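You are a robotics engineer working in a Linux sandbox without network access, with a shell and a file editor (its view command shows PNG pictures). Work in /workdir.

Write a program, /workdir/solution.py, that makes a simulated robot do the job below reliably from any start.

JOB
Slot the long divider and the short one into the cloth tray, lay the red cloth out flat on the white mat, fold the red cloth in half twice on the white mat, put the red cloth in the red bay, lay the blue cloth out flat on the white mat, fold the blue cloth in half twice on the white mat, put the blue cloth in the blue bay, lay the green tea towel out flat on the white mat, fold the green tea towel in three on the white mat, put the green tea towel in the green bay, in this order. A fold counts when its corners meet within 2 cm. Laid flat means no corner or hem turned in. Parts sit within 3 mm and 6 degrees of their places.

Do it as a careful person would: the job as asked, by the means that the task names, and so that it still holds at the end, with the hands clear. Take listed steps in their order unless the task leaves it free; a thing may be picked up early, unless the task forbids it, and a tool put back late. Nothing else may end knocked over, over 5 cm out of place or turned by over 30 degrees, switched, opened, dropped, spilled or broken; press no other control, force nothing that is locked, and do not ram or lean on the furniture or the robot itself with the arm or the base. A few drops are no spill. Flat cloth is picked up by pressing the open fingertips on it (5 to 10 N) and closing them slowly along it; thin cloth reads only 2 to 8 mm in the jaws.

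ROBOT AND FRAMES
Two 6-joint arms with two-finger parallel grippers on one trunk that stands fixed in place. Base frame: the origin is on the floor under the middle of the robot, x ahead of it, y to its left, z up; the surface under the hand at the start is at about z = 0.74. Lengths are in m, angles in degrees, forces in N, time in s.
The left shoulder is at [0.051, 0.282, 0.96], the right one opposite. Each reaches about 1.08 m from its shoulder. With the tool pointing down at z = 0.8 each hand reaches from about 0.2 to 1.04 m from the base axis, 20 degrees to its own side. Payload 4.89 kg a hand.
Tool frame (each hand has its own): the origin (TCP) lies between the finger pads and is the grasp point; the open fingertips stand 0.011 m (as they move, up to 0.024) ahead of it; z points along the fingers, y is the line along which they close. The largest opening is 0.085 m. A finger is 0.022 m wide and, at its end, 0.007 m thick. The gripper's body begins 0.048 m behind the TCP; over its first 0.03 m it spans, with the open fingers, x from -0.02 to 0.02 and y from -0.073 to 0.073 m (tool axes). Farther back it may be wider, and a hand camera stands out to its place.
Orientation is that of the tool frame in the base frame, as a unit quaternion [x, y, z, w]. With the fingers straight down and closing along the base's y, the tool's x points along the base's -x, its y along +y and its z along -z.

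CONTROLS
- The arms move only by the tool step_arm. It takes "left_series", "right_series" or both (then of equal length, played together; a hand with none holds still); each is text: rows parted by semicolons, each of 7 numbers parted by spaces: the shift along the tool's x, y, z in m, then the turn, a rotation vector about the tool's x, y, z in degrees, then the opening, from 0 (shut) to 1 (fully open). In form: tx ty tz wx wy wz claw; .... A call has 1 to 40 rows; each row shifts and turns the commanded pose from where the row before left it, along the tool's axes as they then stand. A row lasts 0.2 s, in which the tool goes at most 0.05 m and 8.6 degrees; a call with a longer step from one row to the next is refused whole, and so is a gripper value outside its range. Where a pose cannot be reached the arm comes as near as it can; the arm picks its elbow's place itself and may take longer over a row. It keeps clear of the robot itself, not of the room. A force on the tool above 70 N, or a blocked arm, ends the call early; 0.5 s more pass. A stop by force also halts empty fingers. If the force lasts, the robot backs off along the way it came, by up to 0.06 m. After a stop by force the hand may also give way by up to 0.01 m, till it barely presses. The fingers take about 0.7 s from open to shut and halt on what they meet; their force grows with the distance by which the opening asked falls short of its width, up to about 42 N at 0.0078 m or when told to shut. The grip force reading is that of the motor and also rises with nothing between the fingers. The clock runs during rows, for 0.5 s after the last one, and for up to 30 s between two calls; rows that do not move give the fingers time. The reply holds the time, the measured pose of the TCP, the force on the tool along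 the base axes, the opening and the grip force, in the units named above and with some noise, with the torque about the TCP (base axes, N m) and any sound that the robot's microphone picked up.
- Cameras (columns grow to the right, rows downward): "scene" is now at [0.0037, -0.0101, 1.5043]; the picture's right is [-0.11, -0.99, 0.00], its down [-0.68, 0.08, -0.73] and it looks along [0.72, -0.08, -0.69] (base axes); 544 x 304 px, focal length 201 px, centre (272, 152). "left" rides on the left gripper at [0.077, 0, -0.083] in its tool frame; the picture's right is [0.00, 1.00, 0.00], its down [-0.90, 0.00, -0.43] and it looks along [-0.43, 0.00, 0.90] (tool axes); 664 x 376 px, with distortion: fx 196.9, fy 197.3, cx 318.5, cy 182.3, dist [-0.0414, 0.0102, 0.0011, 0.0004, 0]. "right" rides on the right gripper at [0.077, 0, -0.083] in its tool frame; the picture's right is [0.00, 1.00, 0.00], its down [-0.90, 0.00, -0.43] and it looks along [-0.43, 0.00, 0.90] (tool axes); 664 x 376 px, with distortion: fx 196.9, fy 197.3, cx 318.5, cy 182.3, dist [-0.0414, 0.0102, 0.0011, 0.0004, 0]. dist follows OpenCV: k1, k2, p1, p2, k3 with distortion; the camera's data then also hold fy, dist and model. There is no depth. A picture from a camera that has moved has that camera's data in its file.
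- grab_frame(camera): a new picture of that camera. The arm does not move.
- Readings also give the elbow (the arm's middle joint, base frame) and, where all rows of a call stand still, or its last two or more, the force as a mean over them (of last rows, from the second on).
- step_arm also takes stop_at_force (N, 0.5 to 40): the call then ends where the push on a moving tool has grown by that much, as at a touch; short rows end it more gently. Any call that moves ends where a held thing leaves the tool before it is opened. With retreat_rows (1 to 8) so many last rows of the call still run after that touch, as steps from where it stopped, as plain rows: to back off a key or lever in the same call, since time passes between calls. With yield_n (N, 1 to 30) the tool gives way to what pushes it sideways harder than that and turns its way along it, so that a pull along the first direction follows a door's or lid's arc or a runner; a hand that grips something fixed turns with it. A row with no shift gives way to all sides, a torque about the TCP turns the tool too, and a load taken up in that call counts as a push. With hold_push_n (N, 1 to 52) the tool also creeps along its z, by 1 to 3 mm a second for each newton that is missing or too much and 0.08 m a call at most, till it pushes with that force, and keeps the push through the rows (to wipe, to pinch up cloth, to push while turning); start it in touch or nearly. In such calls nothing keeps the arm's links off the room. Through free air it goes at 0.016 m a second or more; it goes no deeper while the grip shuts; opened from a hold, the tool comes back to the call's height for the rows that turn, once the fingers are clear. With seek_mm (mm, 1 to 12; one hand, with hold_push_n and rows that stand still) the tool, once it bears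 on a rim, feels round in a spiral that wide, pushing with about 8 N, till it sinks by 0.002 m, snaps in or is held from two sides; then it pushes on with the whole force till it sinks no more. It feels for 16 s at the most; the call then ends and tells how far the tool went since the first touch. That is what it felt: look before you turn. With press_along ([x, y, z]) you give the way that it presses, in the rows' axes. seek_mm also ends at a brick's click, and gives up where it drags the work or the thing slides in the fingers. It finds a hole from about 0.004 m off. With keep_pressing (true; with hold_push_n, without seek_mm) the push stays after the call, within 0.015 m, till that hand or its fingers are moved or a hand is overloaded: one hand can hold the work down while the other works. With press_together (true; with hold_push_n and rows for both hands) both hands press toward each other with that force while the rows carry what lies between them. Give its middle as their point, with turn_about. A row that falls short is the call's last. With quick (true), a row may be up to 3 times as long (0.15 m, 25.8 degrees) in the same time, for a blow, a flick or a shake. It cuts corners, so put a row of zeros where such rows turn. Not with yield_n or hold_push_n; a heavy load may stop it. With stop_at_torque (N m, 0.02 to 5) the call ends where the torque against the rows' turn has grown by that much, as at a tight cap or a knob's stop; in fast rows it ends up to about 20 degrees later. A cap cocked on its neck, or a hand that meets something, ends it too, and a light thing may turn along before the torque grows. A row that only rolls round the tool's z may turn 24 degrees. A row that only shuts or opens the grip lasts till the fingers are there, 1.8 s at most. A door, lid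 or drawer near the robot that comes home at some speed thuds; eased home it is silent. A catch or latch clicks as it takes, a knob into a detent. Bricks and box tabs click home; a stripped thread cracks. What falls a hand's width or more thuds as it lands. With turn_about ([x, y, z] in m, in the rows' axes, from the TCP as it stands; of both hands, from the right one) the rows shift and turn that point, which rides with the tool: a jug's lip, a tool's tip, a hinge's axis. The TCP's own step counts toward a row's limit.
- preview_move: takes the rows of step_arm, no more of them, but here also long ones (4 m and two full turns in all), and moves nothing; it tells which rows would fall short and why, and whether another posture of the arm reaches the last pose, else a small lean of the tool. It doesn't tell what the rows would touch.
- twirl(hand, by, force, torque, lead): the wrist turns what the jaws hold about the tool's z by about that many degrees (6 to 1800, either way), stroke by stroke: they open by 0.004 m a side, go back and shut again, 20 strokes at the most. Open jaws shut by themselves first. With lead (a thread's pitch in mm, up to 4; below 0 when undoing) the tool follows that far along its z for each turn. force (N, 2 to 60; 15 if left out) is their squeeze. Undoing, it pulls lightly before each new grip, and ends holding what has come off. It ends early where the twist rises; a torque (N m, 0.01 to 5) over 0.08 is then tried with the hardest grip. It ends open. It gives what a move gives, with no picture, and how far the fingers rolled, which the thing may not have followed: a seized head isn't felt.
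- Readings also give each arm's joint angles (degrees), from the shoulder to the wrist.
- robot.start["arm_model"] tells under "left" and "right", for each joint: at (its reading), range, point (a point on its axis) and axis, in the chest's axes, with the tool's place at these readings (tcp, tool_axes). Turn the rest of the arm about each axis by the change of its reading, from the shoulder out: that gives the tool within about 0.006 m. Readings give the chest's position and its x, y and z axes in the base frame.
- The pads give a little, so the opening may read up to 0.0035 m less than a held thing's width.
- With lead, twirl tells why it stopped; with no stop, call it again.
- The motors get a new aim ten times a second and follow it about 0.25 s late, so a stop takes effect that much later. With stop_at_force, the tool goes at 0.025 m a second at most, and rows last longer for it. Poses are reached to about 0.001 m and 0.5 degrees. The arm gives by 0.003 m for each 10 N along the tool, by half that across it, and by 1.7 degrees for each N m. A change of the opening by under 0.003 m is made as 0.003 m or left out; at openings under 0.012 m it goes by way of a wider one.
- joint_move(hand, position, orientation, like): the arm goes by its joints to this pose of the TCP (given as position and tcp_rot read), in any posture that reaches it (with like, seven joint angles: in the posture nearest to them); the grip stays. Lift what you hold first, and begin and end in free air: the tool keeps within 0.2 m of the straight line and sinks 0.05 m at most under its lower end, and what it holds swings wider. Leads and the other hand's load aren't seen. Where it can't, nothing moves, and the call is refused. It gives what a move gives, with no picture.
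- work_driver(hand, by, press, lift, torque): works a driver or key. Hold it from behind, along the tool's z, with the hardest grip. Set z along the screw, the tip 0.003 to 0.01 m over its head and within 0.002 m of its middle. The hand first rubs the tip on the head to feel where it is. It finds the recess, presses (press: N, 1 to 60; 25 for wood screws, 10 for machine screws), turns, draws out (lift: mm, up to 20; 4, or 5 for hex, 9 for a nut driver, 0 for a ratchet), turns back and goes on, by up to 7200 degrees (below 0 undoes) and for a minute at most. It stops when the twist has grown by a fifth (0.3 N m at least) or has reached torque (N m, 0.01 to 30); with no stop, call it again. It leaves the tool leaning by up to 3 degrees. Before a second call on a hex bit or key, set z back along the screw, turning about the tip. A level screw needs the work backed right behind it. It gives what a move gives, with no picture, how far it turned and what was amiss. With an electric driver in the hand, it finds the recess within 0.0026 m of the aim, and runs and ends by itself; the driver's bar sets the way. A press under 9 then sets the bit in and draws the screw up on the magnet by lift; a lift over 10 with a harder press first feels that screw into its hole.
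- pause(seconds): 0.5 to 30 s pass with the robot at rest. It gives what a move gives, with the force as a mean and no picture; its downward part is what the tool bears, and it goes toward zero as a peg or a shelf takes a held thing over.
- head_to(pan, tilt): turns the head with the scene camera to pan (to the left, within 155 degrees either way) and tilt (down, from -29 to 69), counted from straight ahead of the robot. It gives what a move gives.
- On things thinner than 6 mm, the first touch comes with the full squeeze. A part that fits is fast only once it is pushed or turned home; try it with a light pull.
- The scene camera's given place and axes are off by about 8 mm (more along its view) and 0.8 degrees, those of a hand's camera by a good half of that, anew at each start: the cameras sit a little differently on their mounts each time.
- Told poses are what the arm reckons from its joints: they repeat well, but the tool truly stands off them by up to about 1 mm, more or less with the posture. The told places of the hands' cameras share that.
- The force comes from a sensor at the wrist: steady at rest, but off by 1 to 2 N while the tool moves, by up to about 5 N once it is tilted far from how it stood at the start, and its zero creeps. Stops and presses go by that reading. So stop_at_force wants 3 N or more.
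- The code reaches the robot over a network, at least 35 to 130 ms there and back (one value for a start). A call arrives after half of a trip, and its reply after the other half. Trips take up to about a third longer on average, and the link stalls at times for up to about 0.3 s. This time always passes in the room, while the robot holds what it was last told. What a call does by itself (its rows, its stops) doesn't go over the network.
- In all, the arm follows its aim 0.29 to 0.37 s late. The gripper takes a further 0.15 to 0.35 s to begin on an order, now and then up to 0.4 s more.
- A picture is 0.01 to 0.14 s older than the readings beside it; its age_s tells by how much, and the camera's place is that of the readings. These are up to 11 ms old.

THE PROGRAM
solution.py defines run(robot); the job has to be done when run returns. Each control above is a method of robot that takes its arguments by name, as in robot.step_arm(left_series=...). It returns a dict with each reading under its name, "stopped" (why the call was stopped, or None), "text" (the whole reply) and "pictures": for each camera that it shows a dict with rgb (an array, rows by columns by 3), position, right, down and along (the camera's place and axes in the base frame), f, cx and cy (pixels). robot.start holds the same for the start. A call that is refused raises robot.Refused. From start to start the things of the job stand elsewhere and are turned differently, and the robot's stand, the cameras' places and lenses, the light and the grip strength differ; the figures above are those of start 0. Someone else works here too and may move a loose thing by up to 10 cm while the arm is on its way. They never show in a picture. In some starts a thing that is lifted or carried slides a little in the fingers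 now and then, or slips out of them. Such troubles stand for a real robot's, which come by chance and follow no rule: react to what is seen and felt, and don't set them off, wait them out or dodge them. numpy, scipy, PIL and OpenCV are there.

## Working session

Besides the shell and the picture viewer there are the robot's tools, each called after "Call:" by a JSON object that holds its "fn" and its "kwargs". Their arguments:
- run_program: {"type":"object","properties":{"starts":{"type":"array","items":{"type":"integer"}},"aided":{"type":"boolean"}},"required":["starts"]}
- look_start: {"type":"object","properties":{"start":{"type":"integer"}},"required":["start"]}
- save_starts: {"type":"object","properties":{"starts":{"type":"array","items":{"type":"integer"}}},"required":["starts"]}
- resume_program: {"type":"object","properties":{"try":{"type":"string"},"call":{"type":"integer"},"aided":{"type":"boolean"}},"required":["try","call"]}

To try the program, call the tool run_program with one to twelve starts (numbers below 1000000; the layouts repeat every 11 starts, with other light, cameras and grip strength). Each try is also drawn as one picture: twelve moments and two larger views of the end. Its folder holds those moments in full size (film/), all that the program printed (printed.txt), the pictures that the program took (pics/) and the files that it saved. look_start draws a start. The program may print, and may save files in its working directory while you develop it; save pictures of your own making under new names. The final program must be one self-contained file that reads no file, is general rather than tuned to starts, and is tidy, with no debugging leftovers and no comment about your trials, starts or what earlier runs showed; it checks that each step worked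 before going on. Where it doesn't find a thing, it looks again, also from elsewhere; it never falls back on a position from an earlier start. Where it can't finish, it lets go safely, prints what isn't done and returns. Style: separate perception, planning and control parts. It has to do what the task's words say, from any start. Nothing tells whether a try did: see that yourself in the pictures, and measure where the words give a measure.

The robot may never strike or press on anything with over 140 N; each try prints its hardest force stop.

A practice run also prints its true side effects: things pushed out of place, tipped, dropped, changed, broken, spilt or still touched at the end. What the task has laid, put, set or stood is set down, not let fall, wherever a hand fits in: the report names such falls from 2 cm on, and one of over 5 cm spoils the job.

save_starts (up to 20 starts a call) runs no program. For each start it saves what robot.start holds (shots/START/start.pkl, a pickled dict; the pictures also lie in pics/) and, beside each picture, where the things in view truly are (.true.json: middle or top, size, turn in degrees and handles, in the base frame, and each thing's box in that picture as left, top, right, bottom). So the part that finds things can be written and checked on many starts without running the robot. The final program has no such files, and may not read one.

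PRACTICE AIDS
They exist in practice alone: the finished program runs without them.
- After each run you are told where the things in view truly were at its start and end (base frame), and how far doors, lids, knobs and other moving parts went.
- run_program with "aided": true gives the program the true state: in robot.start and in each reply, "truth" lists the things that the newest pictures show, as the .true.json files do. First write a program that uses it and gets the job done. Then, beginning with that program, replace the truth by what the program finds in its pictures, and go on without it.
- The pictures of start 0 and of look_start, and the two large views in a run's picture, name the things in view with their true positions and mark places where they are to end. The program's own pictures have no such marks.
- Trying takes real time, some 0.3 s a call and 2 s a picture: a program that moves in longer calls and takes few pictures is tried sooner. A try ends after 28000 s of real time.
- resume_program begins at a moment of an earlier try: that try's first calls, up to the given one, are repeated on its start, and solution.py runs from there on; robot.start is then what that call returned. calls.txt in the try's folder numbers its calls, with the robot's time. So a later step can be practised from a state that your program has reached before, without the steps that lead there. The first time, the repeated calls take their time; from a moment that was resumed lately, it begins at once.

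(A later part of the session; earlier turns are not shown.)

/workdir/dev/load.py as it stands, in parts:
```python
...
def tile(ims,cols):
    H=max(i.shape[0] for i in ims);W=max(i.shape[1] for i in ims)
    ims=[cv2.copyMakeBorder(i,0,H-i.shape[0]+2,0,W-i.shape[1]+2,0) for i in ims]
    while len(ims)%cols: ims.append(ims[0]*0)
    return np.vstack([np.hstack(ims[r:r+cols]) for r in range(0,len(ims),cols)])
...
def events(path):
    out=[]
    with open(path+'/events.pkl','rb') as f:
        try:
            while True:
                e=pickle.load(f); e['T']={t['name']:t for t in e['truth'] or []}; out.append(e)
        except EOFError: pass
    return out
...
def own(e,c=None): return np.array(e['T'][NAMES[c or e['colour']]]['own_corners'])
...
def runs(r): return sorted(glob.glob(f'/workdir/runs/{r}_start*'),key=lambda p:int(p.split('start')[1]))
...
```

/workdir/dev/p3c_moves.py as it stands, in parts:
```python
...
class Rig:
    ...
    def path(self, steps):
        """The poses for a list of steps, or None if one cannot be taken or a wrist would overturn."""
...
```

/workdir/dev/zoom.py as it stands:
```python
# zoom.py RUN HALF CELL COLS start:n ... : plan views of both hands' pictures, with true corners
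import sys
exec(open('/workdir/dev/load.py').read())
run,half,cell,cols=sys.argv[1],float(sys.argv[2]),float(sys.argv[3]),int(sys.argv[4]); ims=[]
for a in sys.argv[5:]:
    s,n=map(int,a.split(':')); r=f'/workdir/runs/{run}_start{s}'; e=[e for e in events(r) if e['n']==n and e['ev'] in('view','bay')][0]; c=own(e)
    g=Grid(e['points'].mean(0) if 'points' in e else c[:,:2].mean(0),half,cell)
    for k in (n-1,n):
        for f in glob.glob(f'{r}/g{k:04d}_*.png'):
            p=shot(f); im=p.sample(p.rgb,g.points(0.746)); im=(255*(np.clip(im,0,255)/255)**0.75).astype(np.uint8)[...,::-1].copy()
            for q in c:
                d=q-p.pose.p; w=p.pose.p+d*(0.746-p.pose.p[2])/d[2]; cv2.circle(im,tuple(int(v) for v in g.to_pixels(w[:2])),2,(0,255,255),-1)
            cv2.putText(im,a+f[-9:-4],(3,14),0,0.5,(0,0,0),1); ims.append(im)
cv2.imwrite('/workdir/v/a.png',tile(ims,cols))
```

```bash
cd /workdir; awk '/DONE blue/{p=1} p' runs/040_start115/log.txt | grep -a -E "VIEW|PLAN|LOST|SETBACK|passed its|BAY|thud|SCOOP" | cut -c1-220 | sed -n 85,100p; grep -a -E "^\[(66[3-9]|73[7-9]|74[01]|75[5-9]|76[0-9])\]" runs/040_start115/log.txt | cut -c1-330 | grep -a -v grab; python3 dev/zoom.py 2>&1 | tail -3; cat dev/seq.py | head -30
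```

```text
  PLAN slide right 0 [-6, -30, 0]
  VIEW green 0.76 0.76 at [-22, 16] box [350, 230] 89 true [142, 308, 224, 325] z [11, 17, 1, 1] top 28 T3651
  PLAN lift h 0.47 d0 s64 cost 0.72 span 144 pitch [20, 10] {} stale 4 [] 0.5s
    LOST {'r': 2.3, 'l': 0.0}
    LOST {'r': 2.3, 'l': 0.0}
  VIEW green 0.47 0.44 at [-50, -36] box [327, 184] 12 true [95, 274, 147, 254] z [22, 12, -30, 11] top 52 T3737
  PLAN lift h 0.70 d0 s78 cost 1.32 span 255 pitch [10, 30] {} stale 5 [] 0.4s
  VIEW green 0.61 0.62 at [35, -12] box [355, 182] 89 true [176, 311, 127, 288] z [1, 1, 45, 14] top 46 T3806
  PLAN lift h 0.39 d180 s-7 cost 1.07 span 284 pitch [0, 0] {} stale 6 [] 0.2s
    LOST {'l': 8.8, 'r': 0.0}
  VIEW green 0.44 0.42 at [44, 145] box [225, 223] 27 true [220, 144, 197, 261] z [0, 1, 2, 13] top 34 T3882
  PLAN lift htop 0.46 d180 s58 cost 1.24 span 187 pitch [10, 0] {} stale 7 [] 0.8s
  VIEW green 0.86 0.87 at [-14, -14] box [343, 236] -4 true [224, 317, 215, 314] z [1, -2, 49, -1] top 51 T3952
  PLAN lift h 0.38 d-90 s2 cost 0.91 span 300 pitch [0, 0] {} stale 0 [('c', -146, 20), ('h', -4, 19), ('c', 36, 33)] 0.2s
  BAY green False at [-33, 32] box [109, 40] 40 area 0.16 true [139, 134, 84, 93] z [-732, -741, -741, -731] top -686 tray err [4, -95]
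  SETBACK the green tea towel was not found
[663] step_arm  5s t=1568.8 l:[0.876 0.029 0.768] o=0.0259 F=[0.0, 0.5, 3.8] r:[0.588 0.077 0.769] o=0.0259 F=[-0.2, -0.8, 5.3]  GAP 0.038 (4, 11)
[664] step_arm  9s t=1571.5 l:[0.876 0.029 0.768] o=0.0016 F=[-0.5, 0.4, 2.9] r:[0.588 0.078 0.769] o=0.002 F=[0.2, 0.2, 4.1]  GAP 0.038 (4, 11)
[665] step_arm  7s t=1573.6 l:[0.883 0.049 1.001] o=0.0016 F=[0.0, 0.1, 0.5] r:[0.595 0.096 0.999] o=0.002 F=[-0.2, 0.1, -1.3]  
[666] step_arm  4s t=1575.2 l:[0.892 0.047 1.002] o=0.0016 F=[-2.3, 0.7, 0.5] r:[0.586 0.097 1.   ] o=0.002 F=[2.4, -0.8, -0.9] stopped in row 5 (right hand): the force on the tool changed by as much as was asked; the commanded pose now lies on the row's line, as far along as the tool got 
[667] step_arm  27s t=1583.2 l:[0.822 0.072 0.776] o=0.0016 F=[0.0, -0.2, 1.6] r:[ 0.828 -0.232  0.814] o=0.002 F=[-0.7, -0.4, 5.6] stopped in row 36 (right hand): the force on the tool passed its limit at 76 N (the readings are from after the stop); the commanded pose is now the measured one 
[668] step_arm  30s t=1592.2 l:[0.682 0.073 0.873] o=0.0016 F=[-0.1, -0.2, 0.6] r:[ 0.683 -0.234  0.871] o=0.002 F=[-0.7, 0.2, -0.5]  
[669] step_arm  10s t=1594.2 l:[0.828 0.071 0.773] o=0.0016 F=[0.4, -2.9, 1.0] r:[ 0.828 -0.233  0.777] o=0.002 F=[-6.3, 3.1, 14.9]  
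[738] step_arm  2s t=1755.8 l:[0.48 0.36 1.02] o=0.0848 F=[0.5, 0.2, 0.5]  
[739] step_arm  5s t=1759.1 r:[ 0.767 -0.107  0.778] o=0.0868 F=[-5.3, -4.5, 26.6]  
[740] step_arm  4s t=1760.3 r:[ 0.768 -0.106  0.773] o=0.0848 F=[-0.9, 1.6, -0.7] stopped in row 4 (right hand): the force on the tool passed its limit at 70 N (the readings are from after the stop); the commanded pose is now the measured one 
[741] step_arm  5s t=1762.0 r:[ 0.769 -0.106  0.774] o=0.0848 F=[0.1, -0.2, -0.5]  
[755] step_arm  20s t=1795.7 l:[0.655 0.058 0.775] o=0.002 F=[0.1, -0.1, 0.8] r:[ 0.644 -0.216  0.775] o=0.0016 F=[-0.3, -0.7, -0.2]  
[756] step_arm  3s t=1797.9 l:[0.654 0.058 0.834] o=0.0517 F=[0.5, 1.0, -0.1] r:[ 0.644 -0.216  0.835] o=0.0517 F=[0.0, -1.1, -0.4]  
[757] step_arm  2s t=1801.4 l:[0.739 0.055 1.032] o=0.0851 F=[0.8, 0.5, 0.3] r:[ 0.738 -0.215  1.031] o=0.0851 F=[-0.4, -0.6, -0.4]  
[760] step_arm  2s t=1804.4 l:[0.48  0.359 1.019] o=0.0851 F=[0.6, 0.5, 0.7]  
[761] step_arm  2s t=1807.7 r:[ 0.768 -0.059  0.765] o=0.0851 F=[-0.2, -1.4, -0.4]  
[762] step_arm  3s t=1809.4 r:[ 0.768 -0.058  0.754] o=0.0851 F=[0.1, -1.4, 2.7]  
[763] step_arm  13s t=1814.2 r:[ 0.764 -0.088  0.754] o=0.0851 F=[0.9, 0.3, 4.6]  
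[764] step_arm  2s t=1815.3 r:[ 0.763 -0.088  0.811] o=0.0851 F=[-0.4, -1.1, -1.1]  
[765] step_arm  2s t=1818.4 l:[0.738 0.054 1.032] o=0.0851 F=[0.0, 0.3, 1.2] r:[ 0.738 -0.216  1.032] o=0.0851 F=[-0.2, 0.2, -0.1]  
[768] step_arm  9s t=1826.1 l:[ 0.76  -0.188  0.785] o=0.0436 F=[2.7, -3.1, 12.1] r:[ 0.629 -0.246  0.778] o=0.0383 F=[-1.2, -0.5, -1.2]  
[769] step_arm  6s t=1827.5 l:[ 0.759 -0.184  0.771] o=0.0439 F=[-0.2, 1.4, 4.9] r:[ 0.63  -0.247  0.768] o=0.0383 F=[-1.4, -0.9, 0.1] stopped in row 3 (left hand): the held thing left the tool; the commanded pose is now the measured one 
    run,half,cell,cols=sys.argv[1],float(sys.argv[2]),float(sys.argv[3]),int(sys.argv[4]); ims=[]
                       ~~~~~~~~^^^
IndexError: list index out of range
# seq.py RUN SIZE COLS start:first:last ...   (drawn rounds)
import sys
exec(open('/workdir/dev/load.py').read())
run,size,cols=sys.argv[1],int(sys.argv[2]),int(sys.argv[3]); ims=[]
for a in sys.argv[4:]:
    s,i,j=map(int,a.split(':'))
    row=[cv2.resize(cv2.imread(f),(size,size),interpolation=cv2.INTER_AREA) for f in sorted(glob.glob(f'/workdir/runs/{run}_start{s}/d*.png'))[i:j]]
    ims+=row+[row[0]*0]*(-len(row)%cols)
cv2.imwrite('/workdir/v/a.png',tile(ims,cols))
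```

```bash
cd /workdir; grep -a -A16 "h 0.38 d-90 s2" runs/040_start115/log.txt | cut -c1-330 | grep -a -v grab; ls runs/040_start115/d*.png | wc -l; python3 dev/seq.py 040 260 6 115:48:78
```

```text
  PLAN lift h 0.38 d-90 s2 cost 0.91 span 300 pitch [0, 0] {} stale 0 [('c', -146, 20), ('h', -4, 19), ('c', 36, 33)] 0.2s
[818] step_arm  6s t=1955.6 l:[ 0.582 -0.182  0.776] o=0.0383 F=[0.1, 0.9, 0.7] r:[ 0.881 -0.195  0.777] o=0.0383 F=[0.8, 0.7, 0.8]  
[819] step_arm  7s t=1957.2 l:[ 0.581 -0.183  0.765] o=0.0383 F=[-0.1, 0.3, 0.8] r:[ 0.882 -0.195  0.768] o=0.0392 F=[0.8, -0.5, 6.3]  
[820] step_arm  6s t=1958.9 l:[ 0.581 -0.183  0.765] o=0.0383 F=[0.0, 0.0, 1.8] r:[ 0.882 -0.195  0.768] o=0.0392 F=[0.9, -1.0, 5.8]  
[821] step_arm  14s t=1962.2 l:[ 0.582 -0.168  0.766] o=0.0029 F=[-0.5, 0.8, 1.7] r:[ 0.883 -0.18   0.772] o=0.0068 F=[-0.1, -3.1, 9.6]  
    pinch hem {'l': 2.9, 'r': 6.8} 
[822] step_arm  13s t=1964.9 l:[ 0.577 -0.135  1.014] o=0.0029 F=[0.0, 0.5, -0.1] r:[ 0.878 -0.147  1.01 ] o=0.0043 F=[0.3, -1.3, -1.0]  GAP 0.031 (16, 4)
[823] step_arm  4s t=1966.4 l:[ 0.565 -0.136  1.016] o=0.0029 F=[0.2, 0.0, 0.6] r:[ 0.89  -0.147  1.016] o=0.0043 F=[-0.2, -1.3, -0.4]  GAP 0.036 (16, 4)
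    stretch [300, 325, 325] {'l': 2.9, 'r': 4.3}
[824] step_arm  24s t=1972.7 l:[ 0.575 -0.177  0.774] o=0.0029 F=[-0.2, 0.6, 0.3] r:[ 0.901 -0.176  0.775] o=0.0043 F=[-0.1, -0.4, 1.1]  GAP 0.033 (11, 4)
[825] step_arm  8s t=1975.2 l:[ 0.576 -0.177  0.834] o=0.0511 F=[0.3, 0.7, 0.3] r:[ 0.901 -0.176  0.834] o=0.0511 F=[-0.2, -0.6, -0.2]  GAP 0.017 (11, 4)
[826] step_arm  2s t=1977.9 l:[0.738 0.055 1.031] o=0.0851 F=[-0.1, 0.2, -0.1] r:[ 0.739 -0.216  1.033] o=0.0851 F=[-0.8, -1.0, 0.4]  
[829] step_arm  2s t=1980.8 l:[0.738 0.375 1.032] o=0.0851 F=[0.5, 0.4, 0.4] r:[0.737 0.104 1.032] o=0.0851 F=[0.5, -0.9, -0.4]  
82
```

View /workdir/v/a.png

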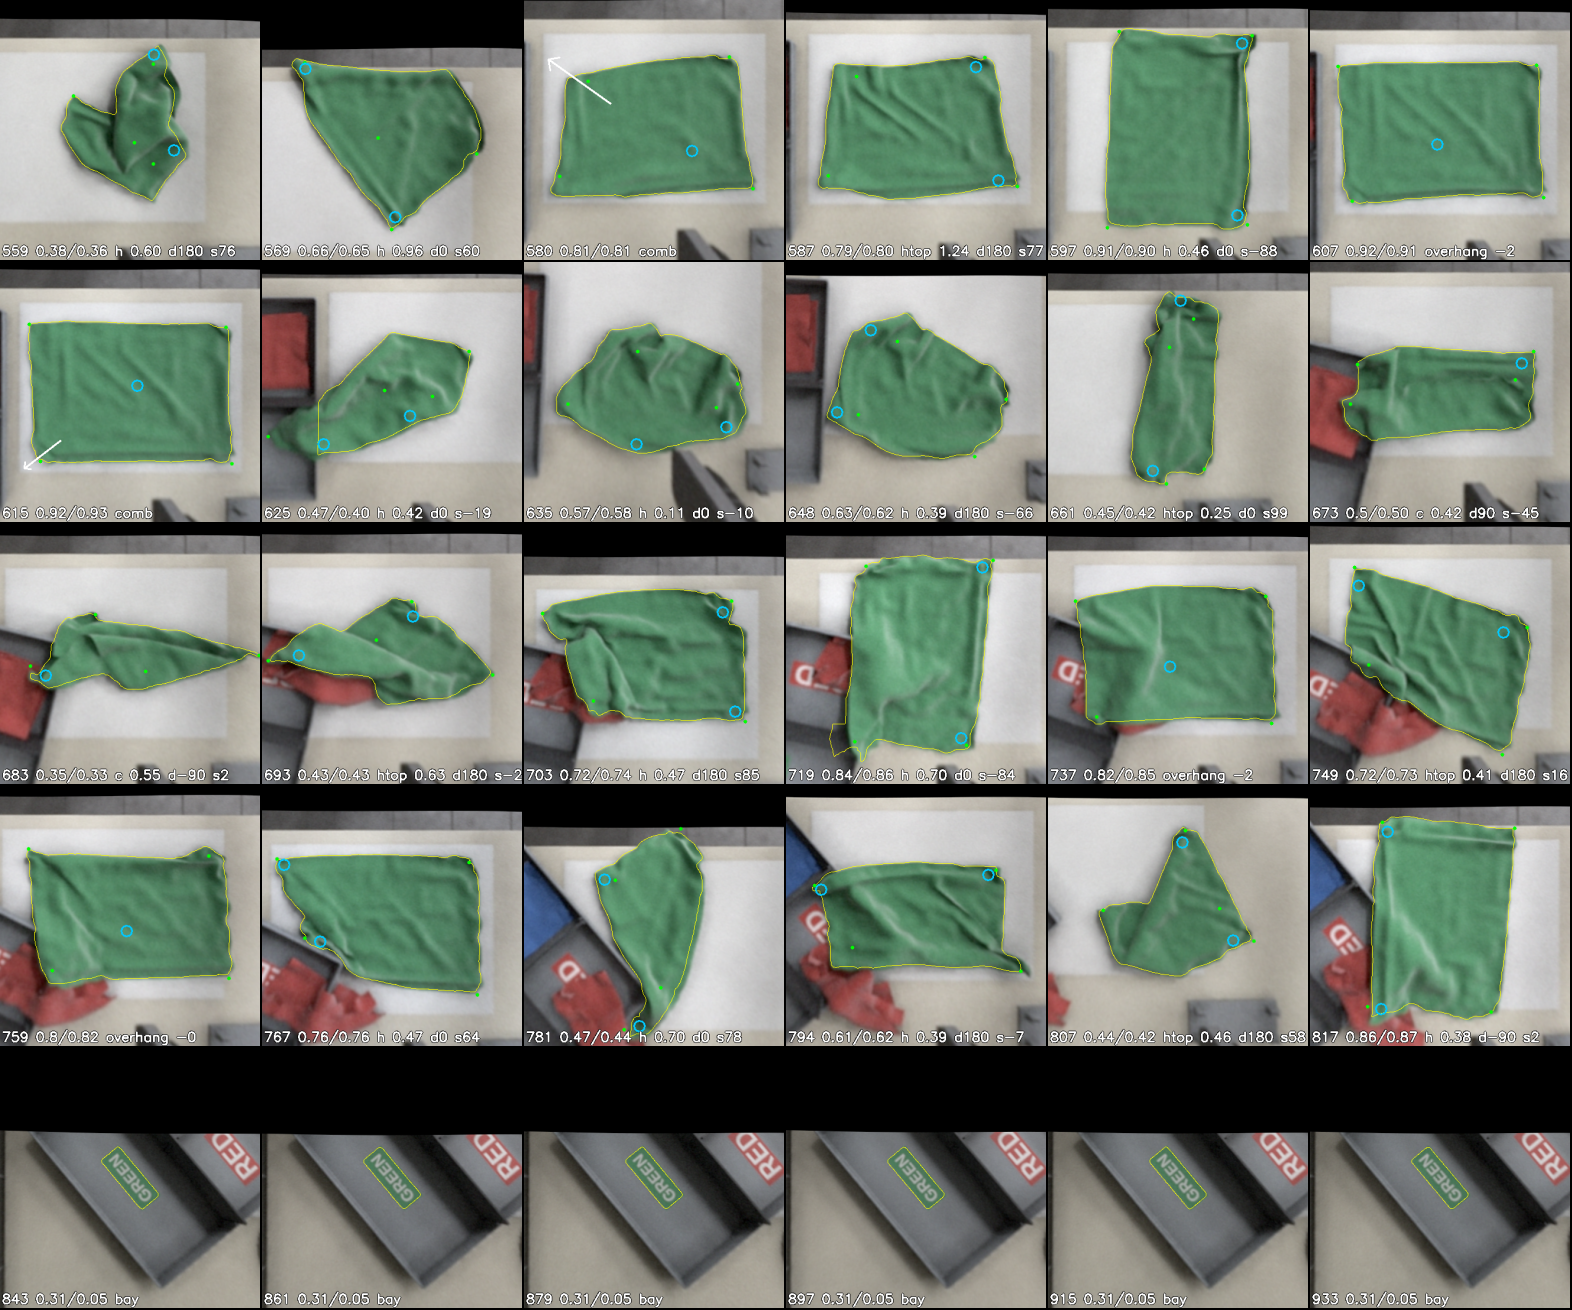

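```bash
cd /workdir; grep -a -E "^\[(649|65[0-9]|66[0-2])\]" runs/040_start115/log.txt | cut -c1-260 | grep -a -v grab; python3 - <<'E'
exec(open('/workdir/dev/load.py').read())
for e in events('runs/040_start115'):
    if 620<e['n']<700 and e['ev']=='view':
        t=e['T'].get('cloth tray'); print(e['n'], t and (t['centre'],t['yaw']))
ims=[cv2.imread(f) for f in sorted(glob.glob('runs/040_start115/g06[456]*.png'))]
print(sorted(glob.glob('runs/040_start115/g06[456]*.png')))
cv2.imwrite('v/a.png',tile(ims[:6],2))
E
```

```text
[649] step_arm  7s t=1533.6 l:[ 0.706 -0.184  0.779] o=0.038 F=[0.6, -0.2, 1.4] r:[ 0.846 -0.241  0.78 ] o=0.0428 F=[-0.8, -3.4, 5.2]  
[650] step_arm  5s t=1535.3 l:[ 0.707 -0.182  0.768] o=0.038 F=[0.3, 0.0, 3.6] r:[ 0.846 -0.239  0.769] o=0.0445 F=[-3.0, -2.7, 8.4]  GAP 0.040 (15, 16)
[651] step_arm  9s t=1538.0 l:[ 0.713 -0.168  0.77 ] o=0.0032 F=[0.4, -0.3, 3.4] r:[ 0.852 -0.226  0.77 ] o=0.0353 F=[0.6, -2.7, 4.9]  
[652] step_arm  10s t=1541.0 l:[ 0.689 -0.128  1.115] o=0.0032 F=[0.8, 0.1, 0.1] r:[ 0.827 -0.182  1.113] o=0.0344 F=[-0.4, -0.3, -0.8]  GAP 0.027 (15, 16)
[653] step_arm  13s t=1546.5 l:[ 0.606 -0.096  1.117] o=0.0032 F=[0.6, -0.2, 0.0] r:[ 0.907 -0.221  1.118] o=0.0344 F=[-1.1, 0.3, -1.1]  
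[654] step_arm  24s t=1554.8 l:[0.588 0.083 0.776] o=0.0032 F=[1.2, 0.5, 0.7] r:[ 0.597 -0.242  0.775] o=0.0344 F=[1.4, 0.0, -0.2]  
[655] step_arm  6s t=1557.1 l:[0.588 0.094 0.835] o=0.0508 F=[0.3, 0.2, 0.2] r:[ 0.596 -0.253  0.834] o=0.0508 F=[-0.7, -0.1, -0.7]  
[656] step_arm  2s t=1560.6 l:[0.739 0.053 1.032] o=0.0851 F=[0.6, 0.8, -0.1] r:[ 0.738 -0.215  1.032] o=0.0848 F=[-0.5, 0.2, -0.8]  
[659] step_arm  1s t=1562.8 l:[0.743 0.209 1.032] o=0.0851 F=[0.7, 0.8, 0.2] r:[ 0.743 -0.062  1.032] o=0.0848 F=[-0.2, -0.6, -0.4]  
[662] step_arm  5s t=1567.1 l:[0.876 0.028 0.778] o=0.0259 F=[0.4, 0.6, 0.3] r:[0.59  0.076 0.777] o=0.0259 F=[-0.3, -0.2, -0.2]  GAP 0.039 (4, 11)
625 ([0.77, -0.451, 0.757], -90.0)
635 ([0.783, -0.419, 0.759], -92.0)
648 ([0.783, -0.419, 0.759], -92.0)
661 ([0.75, -0.37, 0.759], -96.0)
673 ([0.837, -0.358, 0.759], -103.0)
683 ([0.837, -0.358, 0.759], -103.0)
693 ([0.833, -0.358, 0.759], -102.0)
['runs/040_start115/g0644_left.png', 'runs/040_start115/g0645_right.png', 'runs/040_start115/g0647_left.png', 'runs/040_start115/g0648_right.png', 'runs/040_start115/g0657_left.png', 'runs/040_start115/g0658_right.png', 'runs/040_start115/g0660_left.png', 'runs/040_start115/g0661_right.png']
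```

View /workdir/v/a.png

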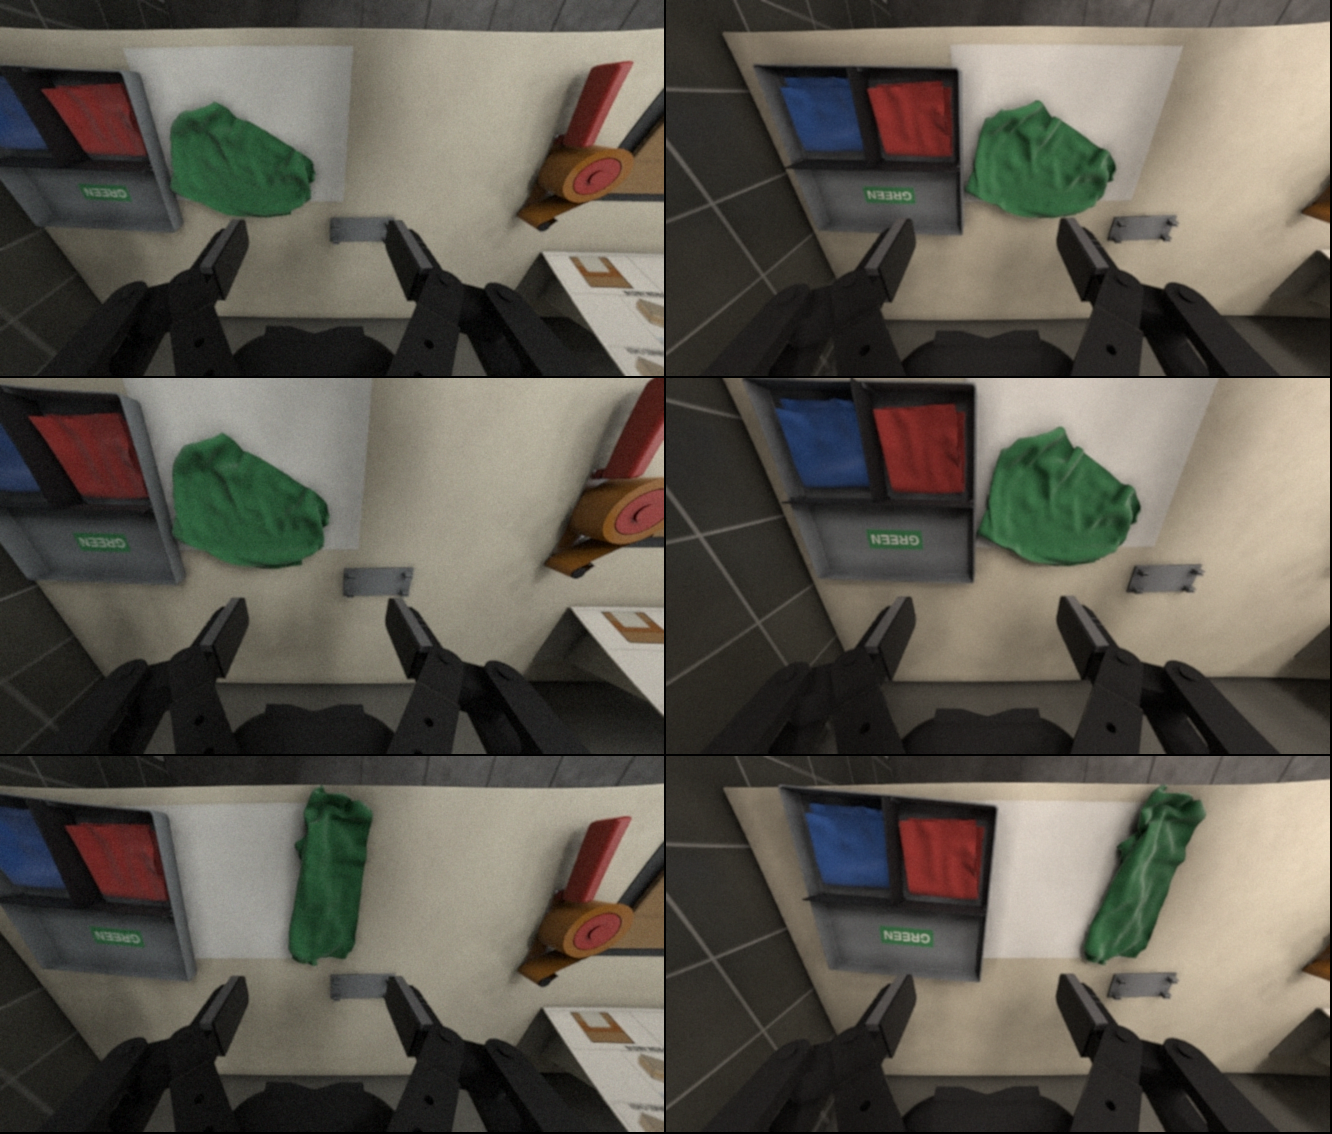

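```bash
cd /workdir; for s in 112 113 114 115 117 118 119 121 123 130; do echo == $s; grep -a -E "RES|FLAT|SCOOP|SETBACK" runs/040_start$s/log.txt | grep -a -v "SCOOP 1.*ok" | grep -a -v "green tea towel was not found" | awk '/FLAT green/{exit} {print}' | sed -E 's/  +/ /g; s/max3 [0-9]+//' | awk '{k=$1 $2; if(k==last && $1=="RES"){buf=$0} else {if(buf!="")print buf; buf=""; print}; last=k} END{if(buf!="")print buf}' | grep -a -v "^ SCOOP.*ok" | cut -c1-130; done
```

```text
== 112
 FLAT red 12 []
 RES L2 red 417 max2 11  [1 -0 z4] [7 10 z5] [-0 2 z7] [-1 3 z3] box [248, 124]
 RES L2 red 426 max2 10  [-3 0 z-7] [12 6 z5] [4 0 z8] [-0 -2 z-8] box [247, 120]
 RES L4 red 434 max2 12  [2 5 z12] [13 9 z3] [6 3 z1] [6 3 z14] box [128, 126]
 RES L4 red 450 max2 16  [1 5 z-17] [15 12 z-15] [11 4 z-22] [2 3 z-12] box [127, 122]
 RES bay red 464 max2 11  [-0 5 z16] [8 13 z5] [3 4 z3] [7 4 z18] box [129, 126]
 FLAT blue 8 []
 RES L2 blue 557 max2 16  [4 4 z7] [12 8 z21] [0 0 z1] [13 17 z5] box [248, 125]
 RES L2 blue 566 max2 15  [2 3 z-3] [13 11 z21] [3 -1 z1] [14 12 z-2] box [250, 122]
 RES L4 blue 574 max2 18  [9 3 z13] [2 11 z6] [-0 4 z1] [14 16 z11] box [129, 123]
 RES L4 blue 590 max2 14  [3 2 z-4] [3 9 z-14] [14 1 z-24] [11 14 z0] box [127, 121]
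 RES bay blue 604 max2 22  [9 4 z14] [1 11 z10] [-0 5 z3] [19 16 z14] box [129, 125]
== 113
 FLAT red 4 []
 RES L2 red 185 max2 4  [4 6 z9] [5 4 z13] [3 0 z11] [-0 3 z1] box [247, 121]
 RES L2 red 193 max2 5  [5 3 z6] [2 5 z8] [4 5 z8] [6 -0 z1] box [252, 121]
 RES L4 red 201 max2 14  [3 7 z10] [-2 11 z7] [1 4 z6] [4 -2 z1] box [125, 124]
 RES L4 red 209 max2 16  [3 6 z-7] [3 12 z-18] [10 5 z-21] [15 1 z-24] box [124, 122]
 RES bay red 222 max2 12  [11 5 z12] [1 10 z10] [3 3 z7] [4 -1 z3] box [128, 126]
 FLAT blue 15 []
 RES L2 blue 416 max2 15  [2 6 z5] [13 8 z21] [-0 0 z1] [-0 5 z2] box [249, 125]
 RES L2 blue 432 max2 15  [-0 3 z-7] [12 14 z21] [5 1 z1] [1 2 z-14] box [245, 124]
 RES L4 blue 440 max2 11  [5 3 z8] [5 13 z8] [3 2 z1] [7 3 z11] box [127, 126]
 RES L4 blue 448 max2 11  [5 2 z-5] [4 11 z-8] [5 0 z-9] [6 2 z1] box [127, 124]
 RES bay blue 462 max2 13  [7 4 z7] [5 10 z5] [6 1 z4] [14 2 z11] box [131, 129]
== 114
 FLAT red 11 []
 RES L2 red 304 max2 19  [-2 4 z9] [17 2 z15] [2 8 z12] [2 3 z11] box [246, 124]
 RES L2 red 313 max2 22  [7 -0 z-13] [0 21 z4] [14 3 z13] [8 3 z12] box [252, 123]
 RES L4 red 321 max2 25  [8 2 z11] [-2 24 z9] [5 6 z12] [3 3 z9] box [129, 125]
 RES L4 red 329 max2 22  [6 -2 z2] [3 20 z-16] [5 4 z-13] [6 4 z-15] box [126, 120]
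 RES bay red 342 max2 26  [13 2 z11] [1 24 z9] [5 7 z14] [9 3 z9] box [134, 129]
 FLAT blue 9 []
 RES L2 blue 453 max2 13  [15 8 z22] [8 10 z14] [-2 1 z1] [6 5 z15] box [244, 125]
 RES L2 blue 462 max2 13  [3 11 z6] [12 9 z13] [2 0 z1] [4 4 z0] box [248, 124]
 RES L4 blue 470 max2 19  [3 20 z10] [6 8 z8] [-2 2 z1] [7 7 z10] box [125, 124]
 RES L4 blue 478 max2 20  [4 18 z-9] [5 4 z-10] [8 -1 z-23] [5 7 z-1] box [127, 118]
 RES bay blue 492 max2 21  [22 9 z8] [12 4 z5] [3 -0 z3] [15 5 z18] box [132, 129]
== 115
 FLAT red 6 []
 RES L2 red 225 max2 16  [-2 1 z7] [14 3 z16] [5 2 z11] [-4 6 z1] box [249, 121]
 RES L2 red 233 max2 16  [4 -1 z7] [7 15 z17] [0 10 z-1] [9 0 z-14] box [252, 122]
 RES L4 red 241 max2 10  [-0 3 z2] [-1 12 z3] [-2 13 z4] [3 5 z10] box [126, 124]
 RES L4 red 249 max2 11  [19 -3 z-20] [13 5 z-16] [12 6 z-15] [10 1 z-4] box [127, 124]
 RES bay red 262 max2 10  [6 3 z3] [2 12 z4] [2 12 z6] [10 7 z12] box [132, 127]
 FLAT blue 6 []
 RES L2 blue 343 max2 19  [-2 2 z4] [0 5 z7] [5 3 z8] [16 9 z12] box [250, 125]
 RES L2 blue 351 max2 20  [2 0 z4] [4 2 z-4] [3 7 z1] [10 18 z13] box [252, 125]
 RES L4 blue 359 max2 20  [-2 3 z3] [10 7 z8] [7 10 z9] [4 22 z4] box [128, 124]
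 RES L4 blue 367 max2 19  [21 3 z-26] [17 5 z-8] [13 8 z-10] [12 19 z-19] box [127, 124]
 RES bay blue 381 max2 20  [7 6 z3] [21 8 z12] [14 14 z15] [5 20 z13] box [135, 134]
 RES bay green 1005 max2 93  [-8 -254 z-732] [-119 -337 z-741] [-6 -264 z-741] [41 -333 z-731] box [109, 40]
== 117
 FLAT red 3 []
 RES L2 red 194 max2 6  [5 2 z1] [5 8 z14] [4 1 z13] [3 6 z1] box [250, 124]
 RES L2 red 202 max2 10  [1 4 z1] [8 4 z13] [-1 2 z0] [9 2 z-12] box [250, 122]
 RES L4 red 210 max2 9  [2 1 z1] [1 9 z5] [-1 5 z10] [8 5 z20] box [126, 126]
 RES L4 red 218 max2 16  [17 3 z-25] [13 9 z-22] [1 5 z-15] [2 7 z12] box [125, 121]
 RES bay red 231 max2 18  [7 6 z4] [3 13 z12] [2 10 z22] [19 5 z26] box [130, 127]
 FLAT blue 21 []
 RES L2 blue 504 max2 9  [4 9 z3] [6 9 z16] [9 1 z10] [3 6 z1] box [249, 128]
 RES L2 blue 512 max2 5  [8 2 z3] [3 2 z2] [6 6 z-18] [5 1 z1] box [245, 124]
 RES L4 blue 520 max2 13  [2 1 z2] [5 3 z9] [3 12 z20] [3 -1 z1] box [127, 123]
 RES L4 blue 536 max2 33  [21 2 z-22] [8 4 z-17] [-4 11 z-10] [28 2 z-25] box [129, 118]
 RES bay blue 550 max2 5  [11 2 z4] [11 2 z16] [10 3 z28] [8 5 z3] box [131, 126]
== 118
 FLAT red 12 []
 RES L2 red 546 max2 15  [4 3 z2] [4 6 z11] [6 0 z12] [18 9 z27] box [250, 124]
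 RES L2 red 554 max2 19  [13 3 z-18] [9 1 z11] [4 3 z12] [2 18 z21] box [250, 123]
 RES L4 red 562 max2 32  [10 7 z24] [18 2 z7] [12 5 z6] [15 34 z5] box [127, 127]
 RES L4 red 570 max2 34  [3 8 z20] [13 2 z5] [6 5 z3] [11 36 z2] box [128, 128]
 RES bay red 583 max2 32  [28 12 z34] [15 4 z10] [9 6 z9] [16 36 z8] box [130, 128]
 FLAT blue 18 []
 RES L2 blue 782 max2 4  [7 5 z2] [10 11 z1] [9 7 z1] [5 8 z9] box [251, 128]
 RES L2 blue 790 max2 4  [1 4 z-2] [10 8 z1] [6 6 z1] [4 2 z5] box [249, 125]
 RES L4 blue 798 max2 6  [10 5 z14] [16 3 z1] [11 3 z2] [10 5 z9] box [128, 127]
 RES L4 blue 814 max2 14  [-0 5 z1] [14 2 z-13] [8 3 z-15] [3 5 z-9] box [129, 126]
 RES bay blue 828 max2 5  [7 5 z14] [6 4 z3] [2 4 z4] [2 7 z9] box [130, 129]
== 119
 SCOOP 1 [0.0, 1.9] MISSED
 FLAT red 8 []
 RES L2 red 269 max2 16  [4 11 z4] [15 5 z14] [0 0 z7] [-1 6 z1] box [250, 125]
 RES L2 red 277 max2 16  [10 7 z-8] [8 16 z15] [3 1 z7] [8 2 z-17] box [250, 125]
 RES L4 red 285 max2 12  [1 10 z7] [-2 16 z5] [-3 4 z6] [2 6 z9] box [125, 117]
 RES L4 red 301 max2 13  [5 6 z-26] [6 12 z-29] [12 1 z-34] [5 1 z-23] box [125, 111]
 RES bay red 314 max2 79  [8 78 z3] [40 73 z5] [45 9 z35] [2 76 z3] box [187, 132]
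 RES bay red 317 max2 79  [8 78 z3] [40 74 z5] [45 9 z35] [2 76 z3] box [187, 132]
 SETBACK the red cloth did not come to lie folded in its bay
 SCOOP 1 [0.0, 2.5] MISSED
 FLAT red 11 []
 RES L2 red 449 max2 14  [1 8 z11] [9 14 z10] [-1 4 z6] [-0 6 z8] box [250, 126]
 RES L2 red 458 max2 14  [1 2 z-7] [14 9 z10] [3 -0 z6] [-0 1 z-11] box [243, 123]
 RES L4 red 466 max2 11  [7 6 z10] [5 12 z8] [-1 3 z6] [8 6 z12] box [127, 124]
 RES L4 red 474 max2 9  [13 4 z-13] [12 10 z-15] [15 1 z-27] [14 3 z-8] box [126, 121]
 RES bay red 487 max2 13  [12 9 z12] [7 15 z15] [3 6 z3] [16 7 z16] box [132, 125]
 FLAT blue 7 []
 RES L2 blue 588 max2 21  [2 11 z11] [0 3 z1] [4 7 z3] [18 24 z16] box [249, 127]
 RES L2 blue 596 max2 21  [2 3 z-6] [0 2 z1] [5 5 z3] [15 20 z7] box [244, 125]
 RES L4 blue 604 max2 29  [9 6 z6] [-4 7 z1] [-2 10 z3] [20 24 z4] box [128, 124]
 RES L4 blue 612 max2 20  [11 4 z-1] [15 5 z-25] [16 9 z-21] [20 22 z-1] box [126, 122]
 RES bay blue 626 max2 28  [16 6 z17] [4 9 z9] [3 11 z11] [27 26 z9] box [130, 126]
== 121
 FLAT red 7 []
 RES L2 red 301 max2 16  [6 4 z13] [15 8 z15] [-1 7 z3] [6 1 z12] box [248, 126]
 RES L2 red 309 max2 16  [-3 -0 z-10] [10 12 z15] [9 -4 z3] [-4 -0 z-17] box [244, 122]
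 RES L4 red 317 max2 16  [3 5 z7] [3 10 z6] [10 -4 z1] [2 5 z9] box [127, 125]
 RES L4 red 333 max2 17  [1 7 z-9] [3 13 z-11] [9 -3 z-10] [1 7 z-7] box [127, 125]
 RES bay red 346 max2 18  [2 11 z9] [1 17 z8] [7 -0 z3] [3 10 z11] box [134, 125]
 FLAT blue 10 []
 RES L2 blue 456 max2 5  [6 9 z5] [6 6 z9] [3 2 z8] [7 9 z3] box [250, 128]
 RES L2 blue 464 max2 4  [9 1 z4] [4 4 z-9] [1 1 z-16] [10 2 z3] box [246, 123]
 RES L4 blue 472 max2 5  [6 1 z4] [9 5 z13] [4 3 z16] [8 1 z2] box [127, 126]
 RES L4 blue 480 max2 10  [9 3 z-15] [3 7 z-2] [0 3 z3] [10 2 z-14] box [127, 123]
 RES bay blue 494 max2 6  [5 1 z6] [8 6 z15] [10 2 z14] [6 1 z4] box [131, 129]
== 123
 FLAT red 7 []
 RES L2 red 245 max2 7  [-2 4 z8] [4 -0 z1] [3 6 z7] [4 1 z6] box [246, 126]
 RES L2 red 253 max2 6  [6 -1 z8] [-1 2 z-20] [-0 2 z-13] [4 5 z6] box [240, 124]
 RES L4 red 261 max2 9  [1 1 z8] [5 2 z11] [5 2 z8] [-2 7 z7] box [124, 123]
 RES L4 red 269 max2 6  [5 2 z-18] [3 3 z0] [4 4 z-3] [4 8 z-19] box [126, 119]
 RES bay red 283 max2 14  [6 2 z8] [15 6 z15] [11 5 z11] [2 10 z8] box [130, 125]
 FLAT blue 20 [('c', 73, 17)]
 RES L2 blue 550 max2 20  [6 4 z19] [10 24 z9] [-1 2 z1] [3 2 z3] box [247, 126]
 RES L2 blue 558 max2 21  [6 8 z19] [26 13 z9] [10 -1 z-14] [9 4 z-12] box [252, 125]
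 RES L4 blue 566 max2 28  [6 7 z12] [30 13 z5] [5 3 z18] [4 7 z15] box [127, 125]
 RES L4 blue 574 max2 27  [11 7 z-12] [32 13 z-2] [8 2 z-9] [8 7 z-11] box [128, 126]
 RES bay blue 588 max2 28  [6 11 z18] [31 19 z8] [6 7 z23] [5 11 z21] box [131, 129]
== 130
 FLAT red 6 []
 RES L2 red 243 max2 6  [5 6 z16] [7 3 z10] [2 -2 z10] [2 4 z8] box [246, 123]
 RES L2 red 251 max2 6  [2 7 z0] [8 7 z10] [3 3 z10] [4 4 z-8] box [250, 122]
 RES L4 red 259 max2 12  [-2 16 z6] [2 10 z10] [-1 4 z9] [3 11 z14] box [125, 123]
 RES L4 red 267 max2 15  [1 11 z-13] [4 3 z-10] [5 -4 z-18] [3 5 z-2] box [125, 118]
 RES bay red 280 max2 12  [4 14 z8] [6 8 z11] [5 2 z10] [12 9 z16] box [132, 126]
 FLAT blue 7 []
 RES L2 blue 382 max2 22  [2 3 z9] [23 4 z11] [20 0 z11] [-1 6 z1] box [247, 130]
 RES L2 blue 390 max2 21  [0 5 z6] [-0 25 z1] [2 27 z10] [6 6 z1] box [247, 133]
 SCOOP 2 [2.5, 2.0] MISSED
 RES L4 blue 397 max2 24  [-2 3 z3] [-2 27 z-4] [3 22 z11] [7 1 z1] box [246, 130]
 RES L2 blue 405 max2 28  [3 1 z-22] [-5 28 z-18] [4 26 z11] [7 5 z1] box [238, 133]
 SCOOP 2 [5.9, 2.0] MISSED
 RES L4 blue 412 max2 25  [-6 2 z-24] [-11 27 z-20] [2 23 z11] [6 3 z1] box [229, 131]
 RES L2 blue 420 max2 28  [3 2 z-49] [-7 27 z-46] [3 28 z12] [6 7 z1] box [210, 134]
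 SCOOP 2 [0.0, 0.0] MISSED
 RES L4 blue 427 max2 29  [-2 0 z-50] [-14 26 z-46] [1 26 z12] [4 5 z1] box [201, 132]
 SETBACK a fold of the blue cloth went amiss
 FLAT blue 8 []
 RES L2 blue 534 max2 5  [3 10 z7] [3 6 z13] [2 1 z1] [5 6 z3] box [248, 128]
 RES L2 blue 542 max2 5  [6 2 z-9] [7 4 z13] [2 3 z1] [4 4 z-13] box [245, 125]
 RES L4 blue 550 max2 6  [2 5 z11] [4 4 z3] [2 3 z1] [8 4 z9] box [129, 124]
 RES L4 blue 566 max2 18  [-1 1 z-10] [8 -0 z-16] [18 -1 z-25] [6 -1 z-8] box [126, 122]
 RES bay blue 580 max2 10  [2 5 z15] [1 4 z5] [2 3 z3] [11 3 z9] box [127, 123]
 SETBACK a move was cut short: stopped in row 8 (left hand): the force on the tool passed its limit at 86 N (the readings are from
```

```bash
cd /workdir; cat > /tmp/t30.py <<'E'
exec(open('/workdir/dev/load.py').read())
run=sys.argv[1]
rows=[]
for d in runs(run):
    E=events(d)
    for i,e in enumerate(E):
        if e['ev']=='scoop' and e['layers']==1 and e['ok'] and e['rows']==7 and e['colour']!='green':
            vs=[v for v in E[:i] if v['ev']=='view']; fl=[v for v in E[:i] if v['ev']=='flat'][-1]
            nx=next(v for v in E[i:] if v['ev']=='view')
            try: c0,c1,c2=own(fl),own(vs[-1]),own(nx)
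            except KeyError: continue
            # corner order by position at flat
            near=np.argsort(c1[:,0])[:2]; out=[]
            for k in sorted(near,key=lambda k:-c1[k,1]):
                far=[j for j in range(4) if j not in near]; j=min(far,key=lambda j:abs(c1[j,1]-c1[k,1]))
                dd=c2[k]-c2[j]
                side=np.linalg.norm(c0[k,:2]-c0[j,:2])
                out.append(f"z0 {1000*(c0[k,2]-.742):3.0f}/{1000*(c0[j,2]-.742):3.0f} side {1000*side:3.0f} z1 {1000*(c1[k,2]-.742):4.0f} x1 {1000*(c1[k,0]-.572):4.0f} | d {1000*dd[0]:4.0f} {1000*dd[1]:4.0f} z {1000*(c2[k,2]-.742):3.0f}")
            print(d.split('start')[1],e['colour'][0],nx['n'],f"hem {1000*np.linalg.norm(c0[near[0],:2]-c0[near[1],:2]):.0f}",e['held'],'  L:',out[0],'  R:',out[1])
E
python3 /tmp/t30.py 040
```

```text
Traceback (most recent call last):
  File "/tmp/t30.py", line 5, in <module>
    E=events(d)
  File "<string>", line 26, in events
FileNotFoundError: [Errno 2] No such file or directory: '/workdir/runs/040_start110/events.pkl'
```

```bash
cd /workdir; cat dev/zoom.py; python3 - <<'E'
exec(open('/workdir/dev/load.py').read())
for s,n in ((114,304),(115,343),(118,546),(119,588),(123,550),(112,557),(130,382),(113,416)):
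    E=events(f'runs/040_start{s}'); v=[e['n'] for e in E if e['ev']=='view' and e['n']<=n]; fl=[e['n'] for e in E if e['ev']=='flat' and e['n']<=n][-1]
    print(f'{s}:{fl} {s}:{v[-2]} {s}:{n}',end=' ')
E
```

```text
# zoom.py RUN HALF CELL COLS start:n ... : plan views of both hands' pictures, with true corners
import sys
exec(open('/workdir/dev/load.py').read())
run,half,cell,cols=sys.argv[1],float(sys.argv[2]),float(sys.argv[3]),int(sys.argv[4]); ims=[]
for a in sys.argv[5:]:
    s,n=map(int,a.split(':')); r=f'/workdir/runs/{run}_start{s}'; e=[e for e in events(r) if e['n']==n and e['ev'] in('view','bay')][0]; c=own(e)
    g=Grid(e['points'].mean(0) if 'points' in e else c[:,:2].mean(0),half,cell)
    for k in (n-1,n):
        for f in glob.glob(f'{r}/g{k:04d}_*.png'):
            p=shot(f); im=p.sample(p.rgb,g.points(0.746)); im=(255*(np.clip(im,0,255)/255)**0.75).astype(np.uint8)[...,::-1].copy()
            for q in c:
                d=q-p.pose.p; w=p.pose.p+d*(0.746-p.pose.p[2])/d[2]; cv2.circle(im,tuple(int(v) for v in g.to_pixels(w[:2])),2,(0,255,255),-1)
            cv2.putText(im,a+f[-9:-4],(3,14),0,0.5,(0,0,0),1); ims.append(im)
cv2.imwrite('/workdir/v/a.png',tile(ims,cols))
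114:287 114:296 114:304 115:327 115:335 115:343 118:530 118:538 118:546 119:572 119:580 119:588 123:534 123:542 123:550 112:541 112:549 112:557 130:366 130:374 130:382 113:400 113:408 113:416 
```

```bash
cd /workdir; sed -i "s|    out=\[\]\n    with open|XX|" dev/load.py; python3 - <<'E'
s=open('/workdir/dev/load.py').read()
s=s.replace("    out=[]\n    with open(path+'/events.pkl','rb') as f:","    out=[]\n    if not os.path.exists(path+'/events.pkl'): return out\n    with open(path+'/events.pkl','rb') as f:")
open('/workdir/dev/load.py','w').write(s)
E
python3 /tmp/t30.py 040; python3 dev/zoom.py 040 0.15 0.0011 6 114:287 114:296 114:304 115:327 115:335 115:343 118:530 118:538 118:546 119:572 119:580 119:588 123:534 123:542 123:550
```

```text
112 r 417 hem 242 [2.0, 2.0]   L: z0  10/ 10 side 240 z1   -7 x1  -20 | d   -7   -8 z   5   R: z0   4/  5 side 245 z1   -6 x1  -22 | d   -2   -3 z   4
112 b 557 hem 237 [1.6, 2.0]   L: z0   1/  1 side 243 z1  -13 x1  -13 | d  -12   -8 z  21   R: z0   8/ 12 side 229 z1    1 x1  -26 | d    9  -13 z   7
113 r 185 hem 243 [2.0, 2.0]   L: z0   8/  3 side 233 z1   -3 x1  -23 | d   -3    3 z  11   R: z0   1/ 12 side 228 z1   -7 x1  -17 | d   -1   -2 z  13
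113 b 416 hem 240 [2.0, 2.0]   L: z0   2/  1 side 239 z1  -10 x1  -14 | d  -13   -8 z  21   R: z0   1/  7 side 246 z1  -13 x1  -19 | d   -2    1 z   5
114 r 304 hem 235 [2.0, 1.5]   L: z0   1/ 11 side 242 z1  -10 x1  -20 | d    0   -5 z  12   R: z0   1/ 12 side 222 z1  -15 x1  -13 | d  -19   -3 z  15
114 b 453 hem 241 [1.5, 1.5]   L: z0   1/  2 side 244 z1  -21 x1  -11 | d  -10   -9 z  14   R: z0   3/ 20 side 224 z1   -3 x1  -11 | d   -9    3 z  22
115 r 225 hem 244 [1.6, 2.0]   L: z0   1/  8 side 243 z1  -25 x1  -10 | d  -16   -2 z  16   R: z0   1/  1 side 245 z1  -19 x1  -11 | d   -9   -4 z  11
115 b 343 hem 237 [2.0, 1.6]   L: z0  16/  5 side 235 z1  -10 x1  -17 | d  -18   -7 z  12   R: z0   1/  7 side 243 z1  -19 x1  -16 | d   -5   -2 z   8
117 r 194 hem 241 [1.9, 1.9]   L: z0   7/  2 side 233 z1  -12 x1  -20 | d    0   -6 z  14   R: z0   6/  1 side 230 z1  -12 x1  -22 | d   -1   -5 z  13
117 b 504 hem 234 [1.5, 1.5]   L: z0  13/  1 side 246 z1    8 x1  -23 | d   -1   -3 z   3   R: z0   1/  9 side 235 z1   -9 x1  -18 | d    3    8 z  16
118 r 546 hem 247 [2.0, 2.3]   L: z0   8/ 17 side 232 z1   -2 x1  -20 | d   -1    6 z  12   R: z0   1/  2 side 243 z1  -26 x1   -5 | d  -13    8 z  27
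118 b 782 hem 230 [2.0, 1.7]   L: z0   7/  2 side 234 z1   -2 x1  -28 | d    1    4 z   1   R: z0   2/  5 side 240 z1  -22 x1  -17 | d    2    3 z   9
119 r 269 hem 239 [1.5, 1.5]   L: z0   1/  7 side 244 z1  -16 x1  -10 | d  -15   -4 z  14   R: z0   2/  1 side 243 z1  -20 x1  -16 | d   -5    5 z   4
119 r 449 hem 229 [1.5, 1.9]   L: z0   5/ 12 side 226 z1   -5 x1  -16 | d  -10  -10 z  10   R: z0   2/ 11 side 245 z1  -14 x1  -21 | d   -1    2 z  11
119 b 588 hem 230 [1.5, 2.5]   L: z0  13/  1 side 244 z1   -7 x1  -22 | d   -4   -4 z   3   R: z0   7/ 11 side 234 z1   -3 x1   -8 | d  -16   13 z  16
121 r 301 hem 243 [1.5, 1.5]   L: z0   1/  7 side 239 z1  -14 x1  -11 | d  -16   -1 z  15   R: z0   1/ 19 side 237 z1  -20 x1  -15 | d    0    3 z  13
121 b 456 hem 235 [1.5, 2.1]   L: z0   6/  3 side 240 z1  -10 x1  -21 | d    1    0 z   5   R: z0   7/ 11 side 242 z1    3 x1  -19 | d   -3    4 z   9
123 r 245 hem 237 [2.0, 2.0]   L: z0   7/ 11 side 235 z1   -5 x1  -20 | d   -6    3 z   6   R: z0  13/ 10 side 240 z1   -2 x1  -22 | d    1    6 z   7
123 b 550 hem 240 [2.0, 2.0]   L: z0   3/ 10 side 229 z1  -18 x1  -18 | d    4   20 z  19   R: z0   8/  1 side 246 z1   -1 x1  -23 | d   -4    0 z   3
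130 r 243 hem 241 [1.7, 2.0]   L: z0   1/ 14 side 235 z1  -23 x1  -12 | d   -4   -5 z  10   R: z0   3/  8 side 238 z1  -18 x1  -18 | d   -3    1 z  16
130 b 382 hem 245 [1.7, 1.7]   L: z0   1/  1 side 237 z1  -21 x1  -13 | d  -21    6 z  11   R: z0   1/  6 side 231 z1  -24 x1   -9 | d  -21    1 z  11
130 b 534 hem 237 [1.7, 1.7]   L: z0   1/  1 side 246 z1  -24 x1  -11 | d   -1   -5 z  13   R: z0   9/  3 side 244 z1    2 x1  -26 | d    2    4 z   7
```

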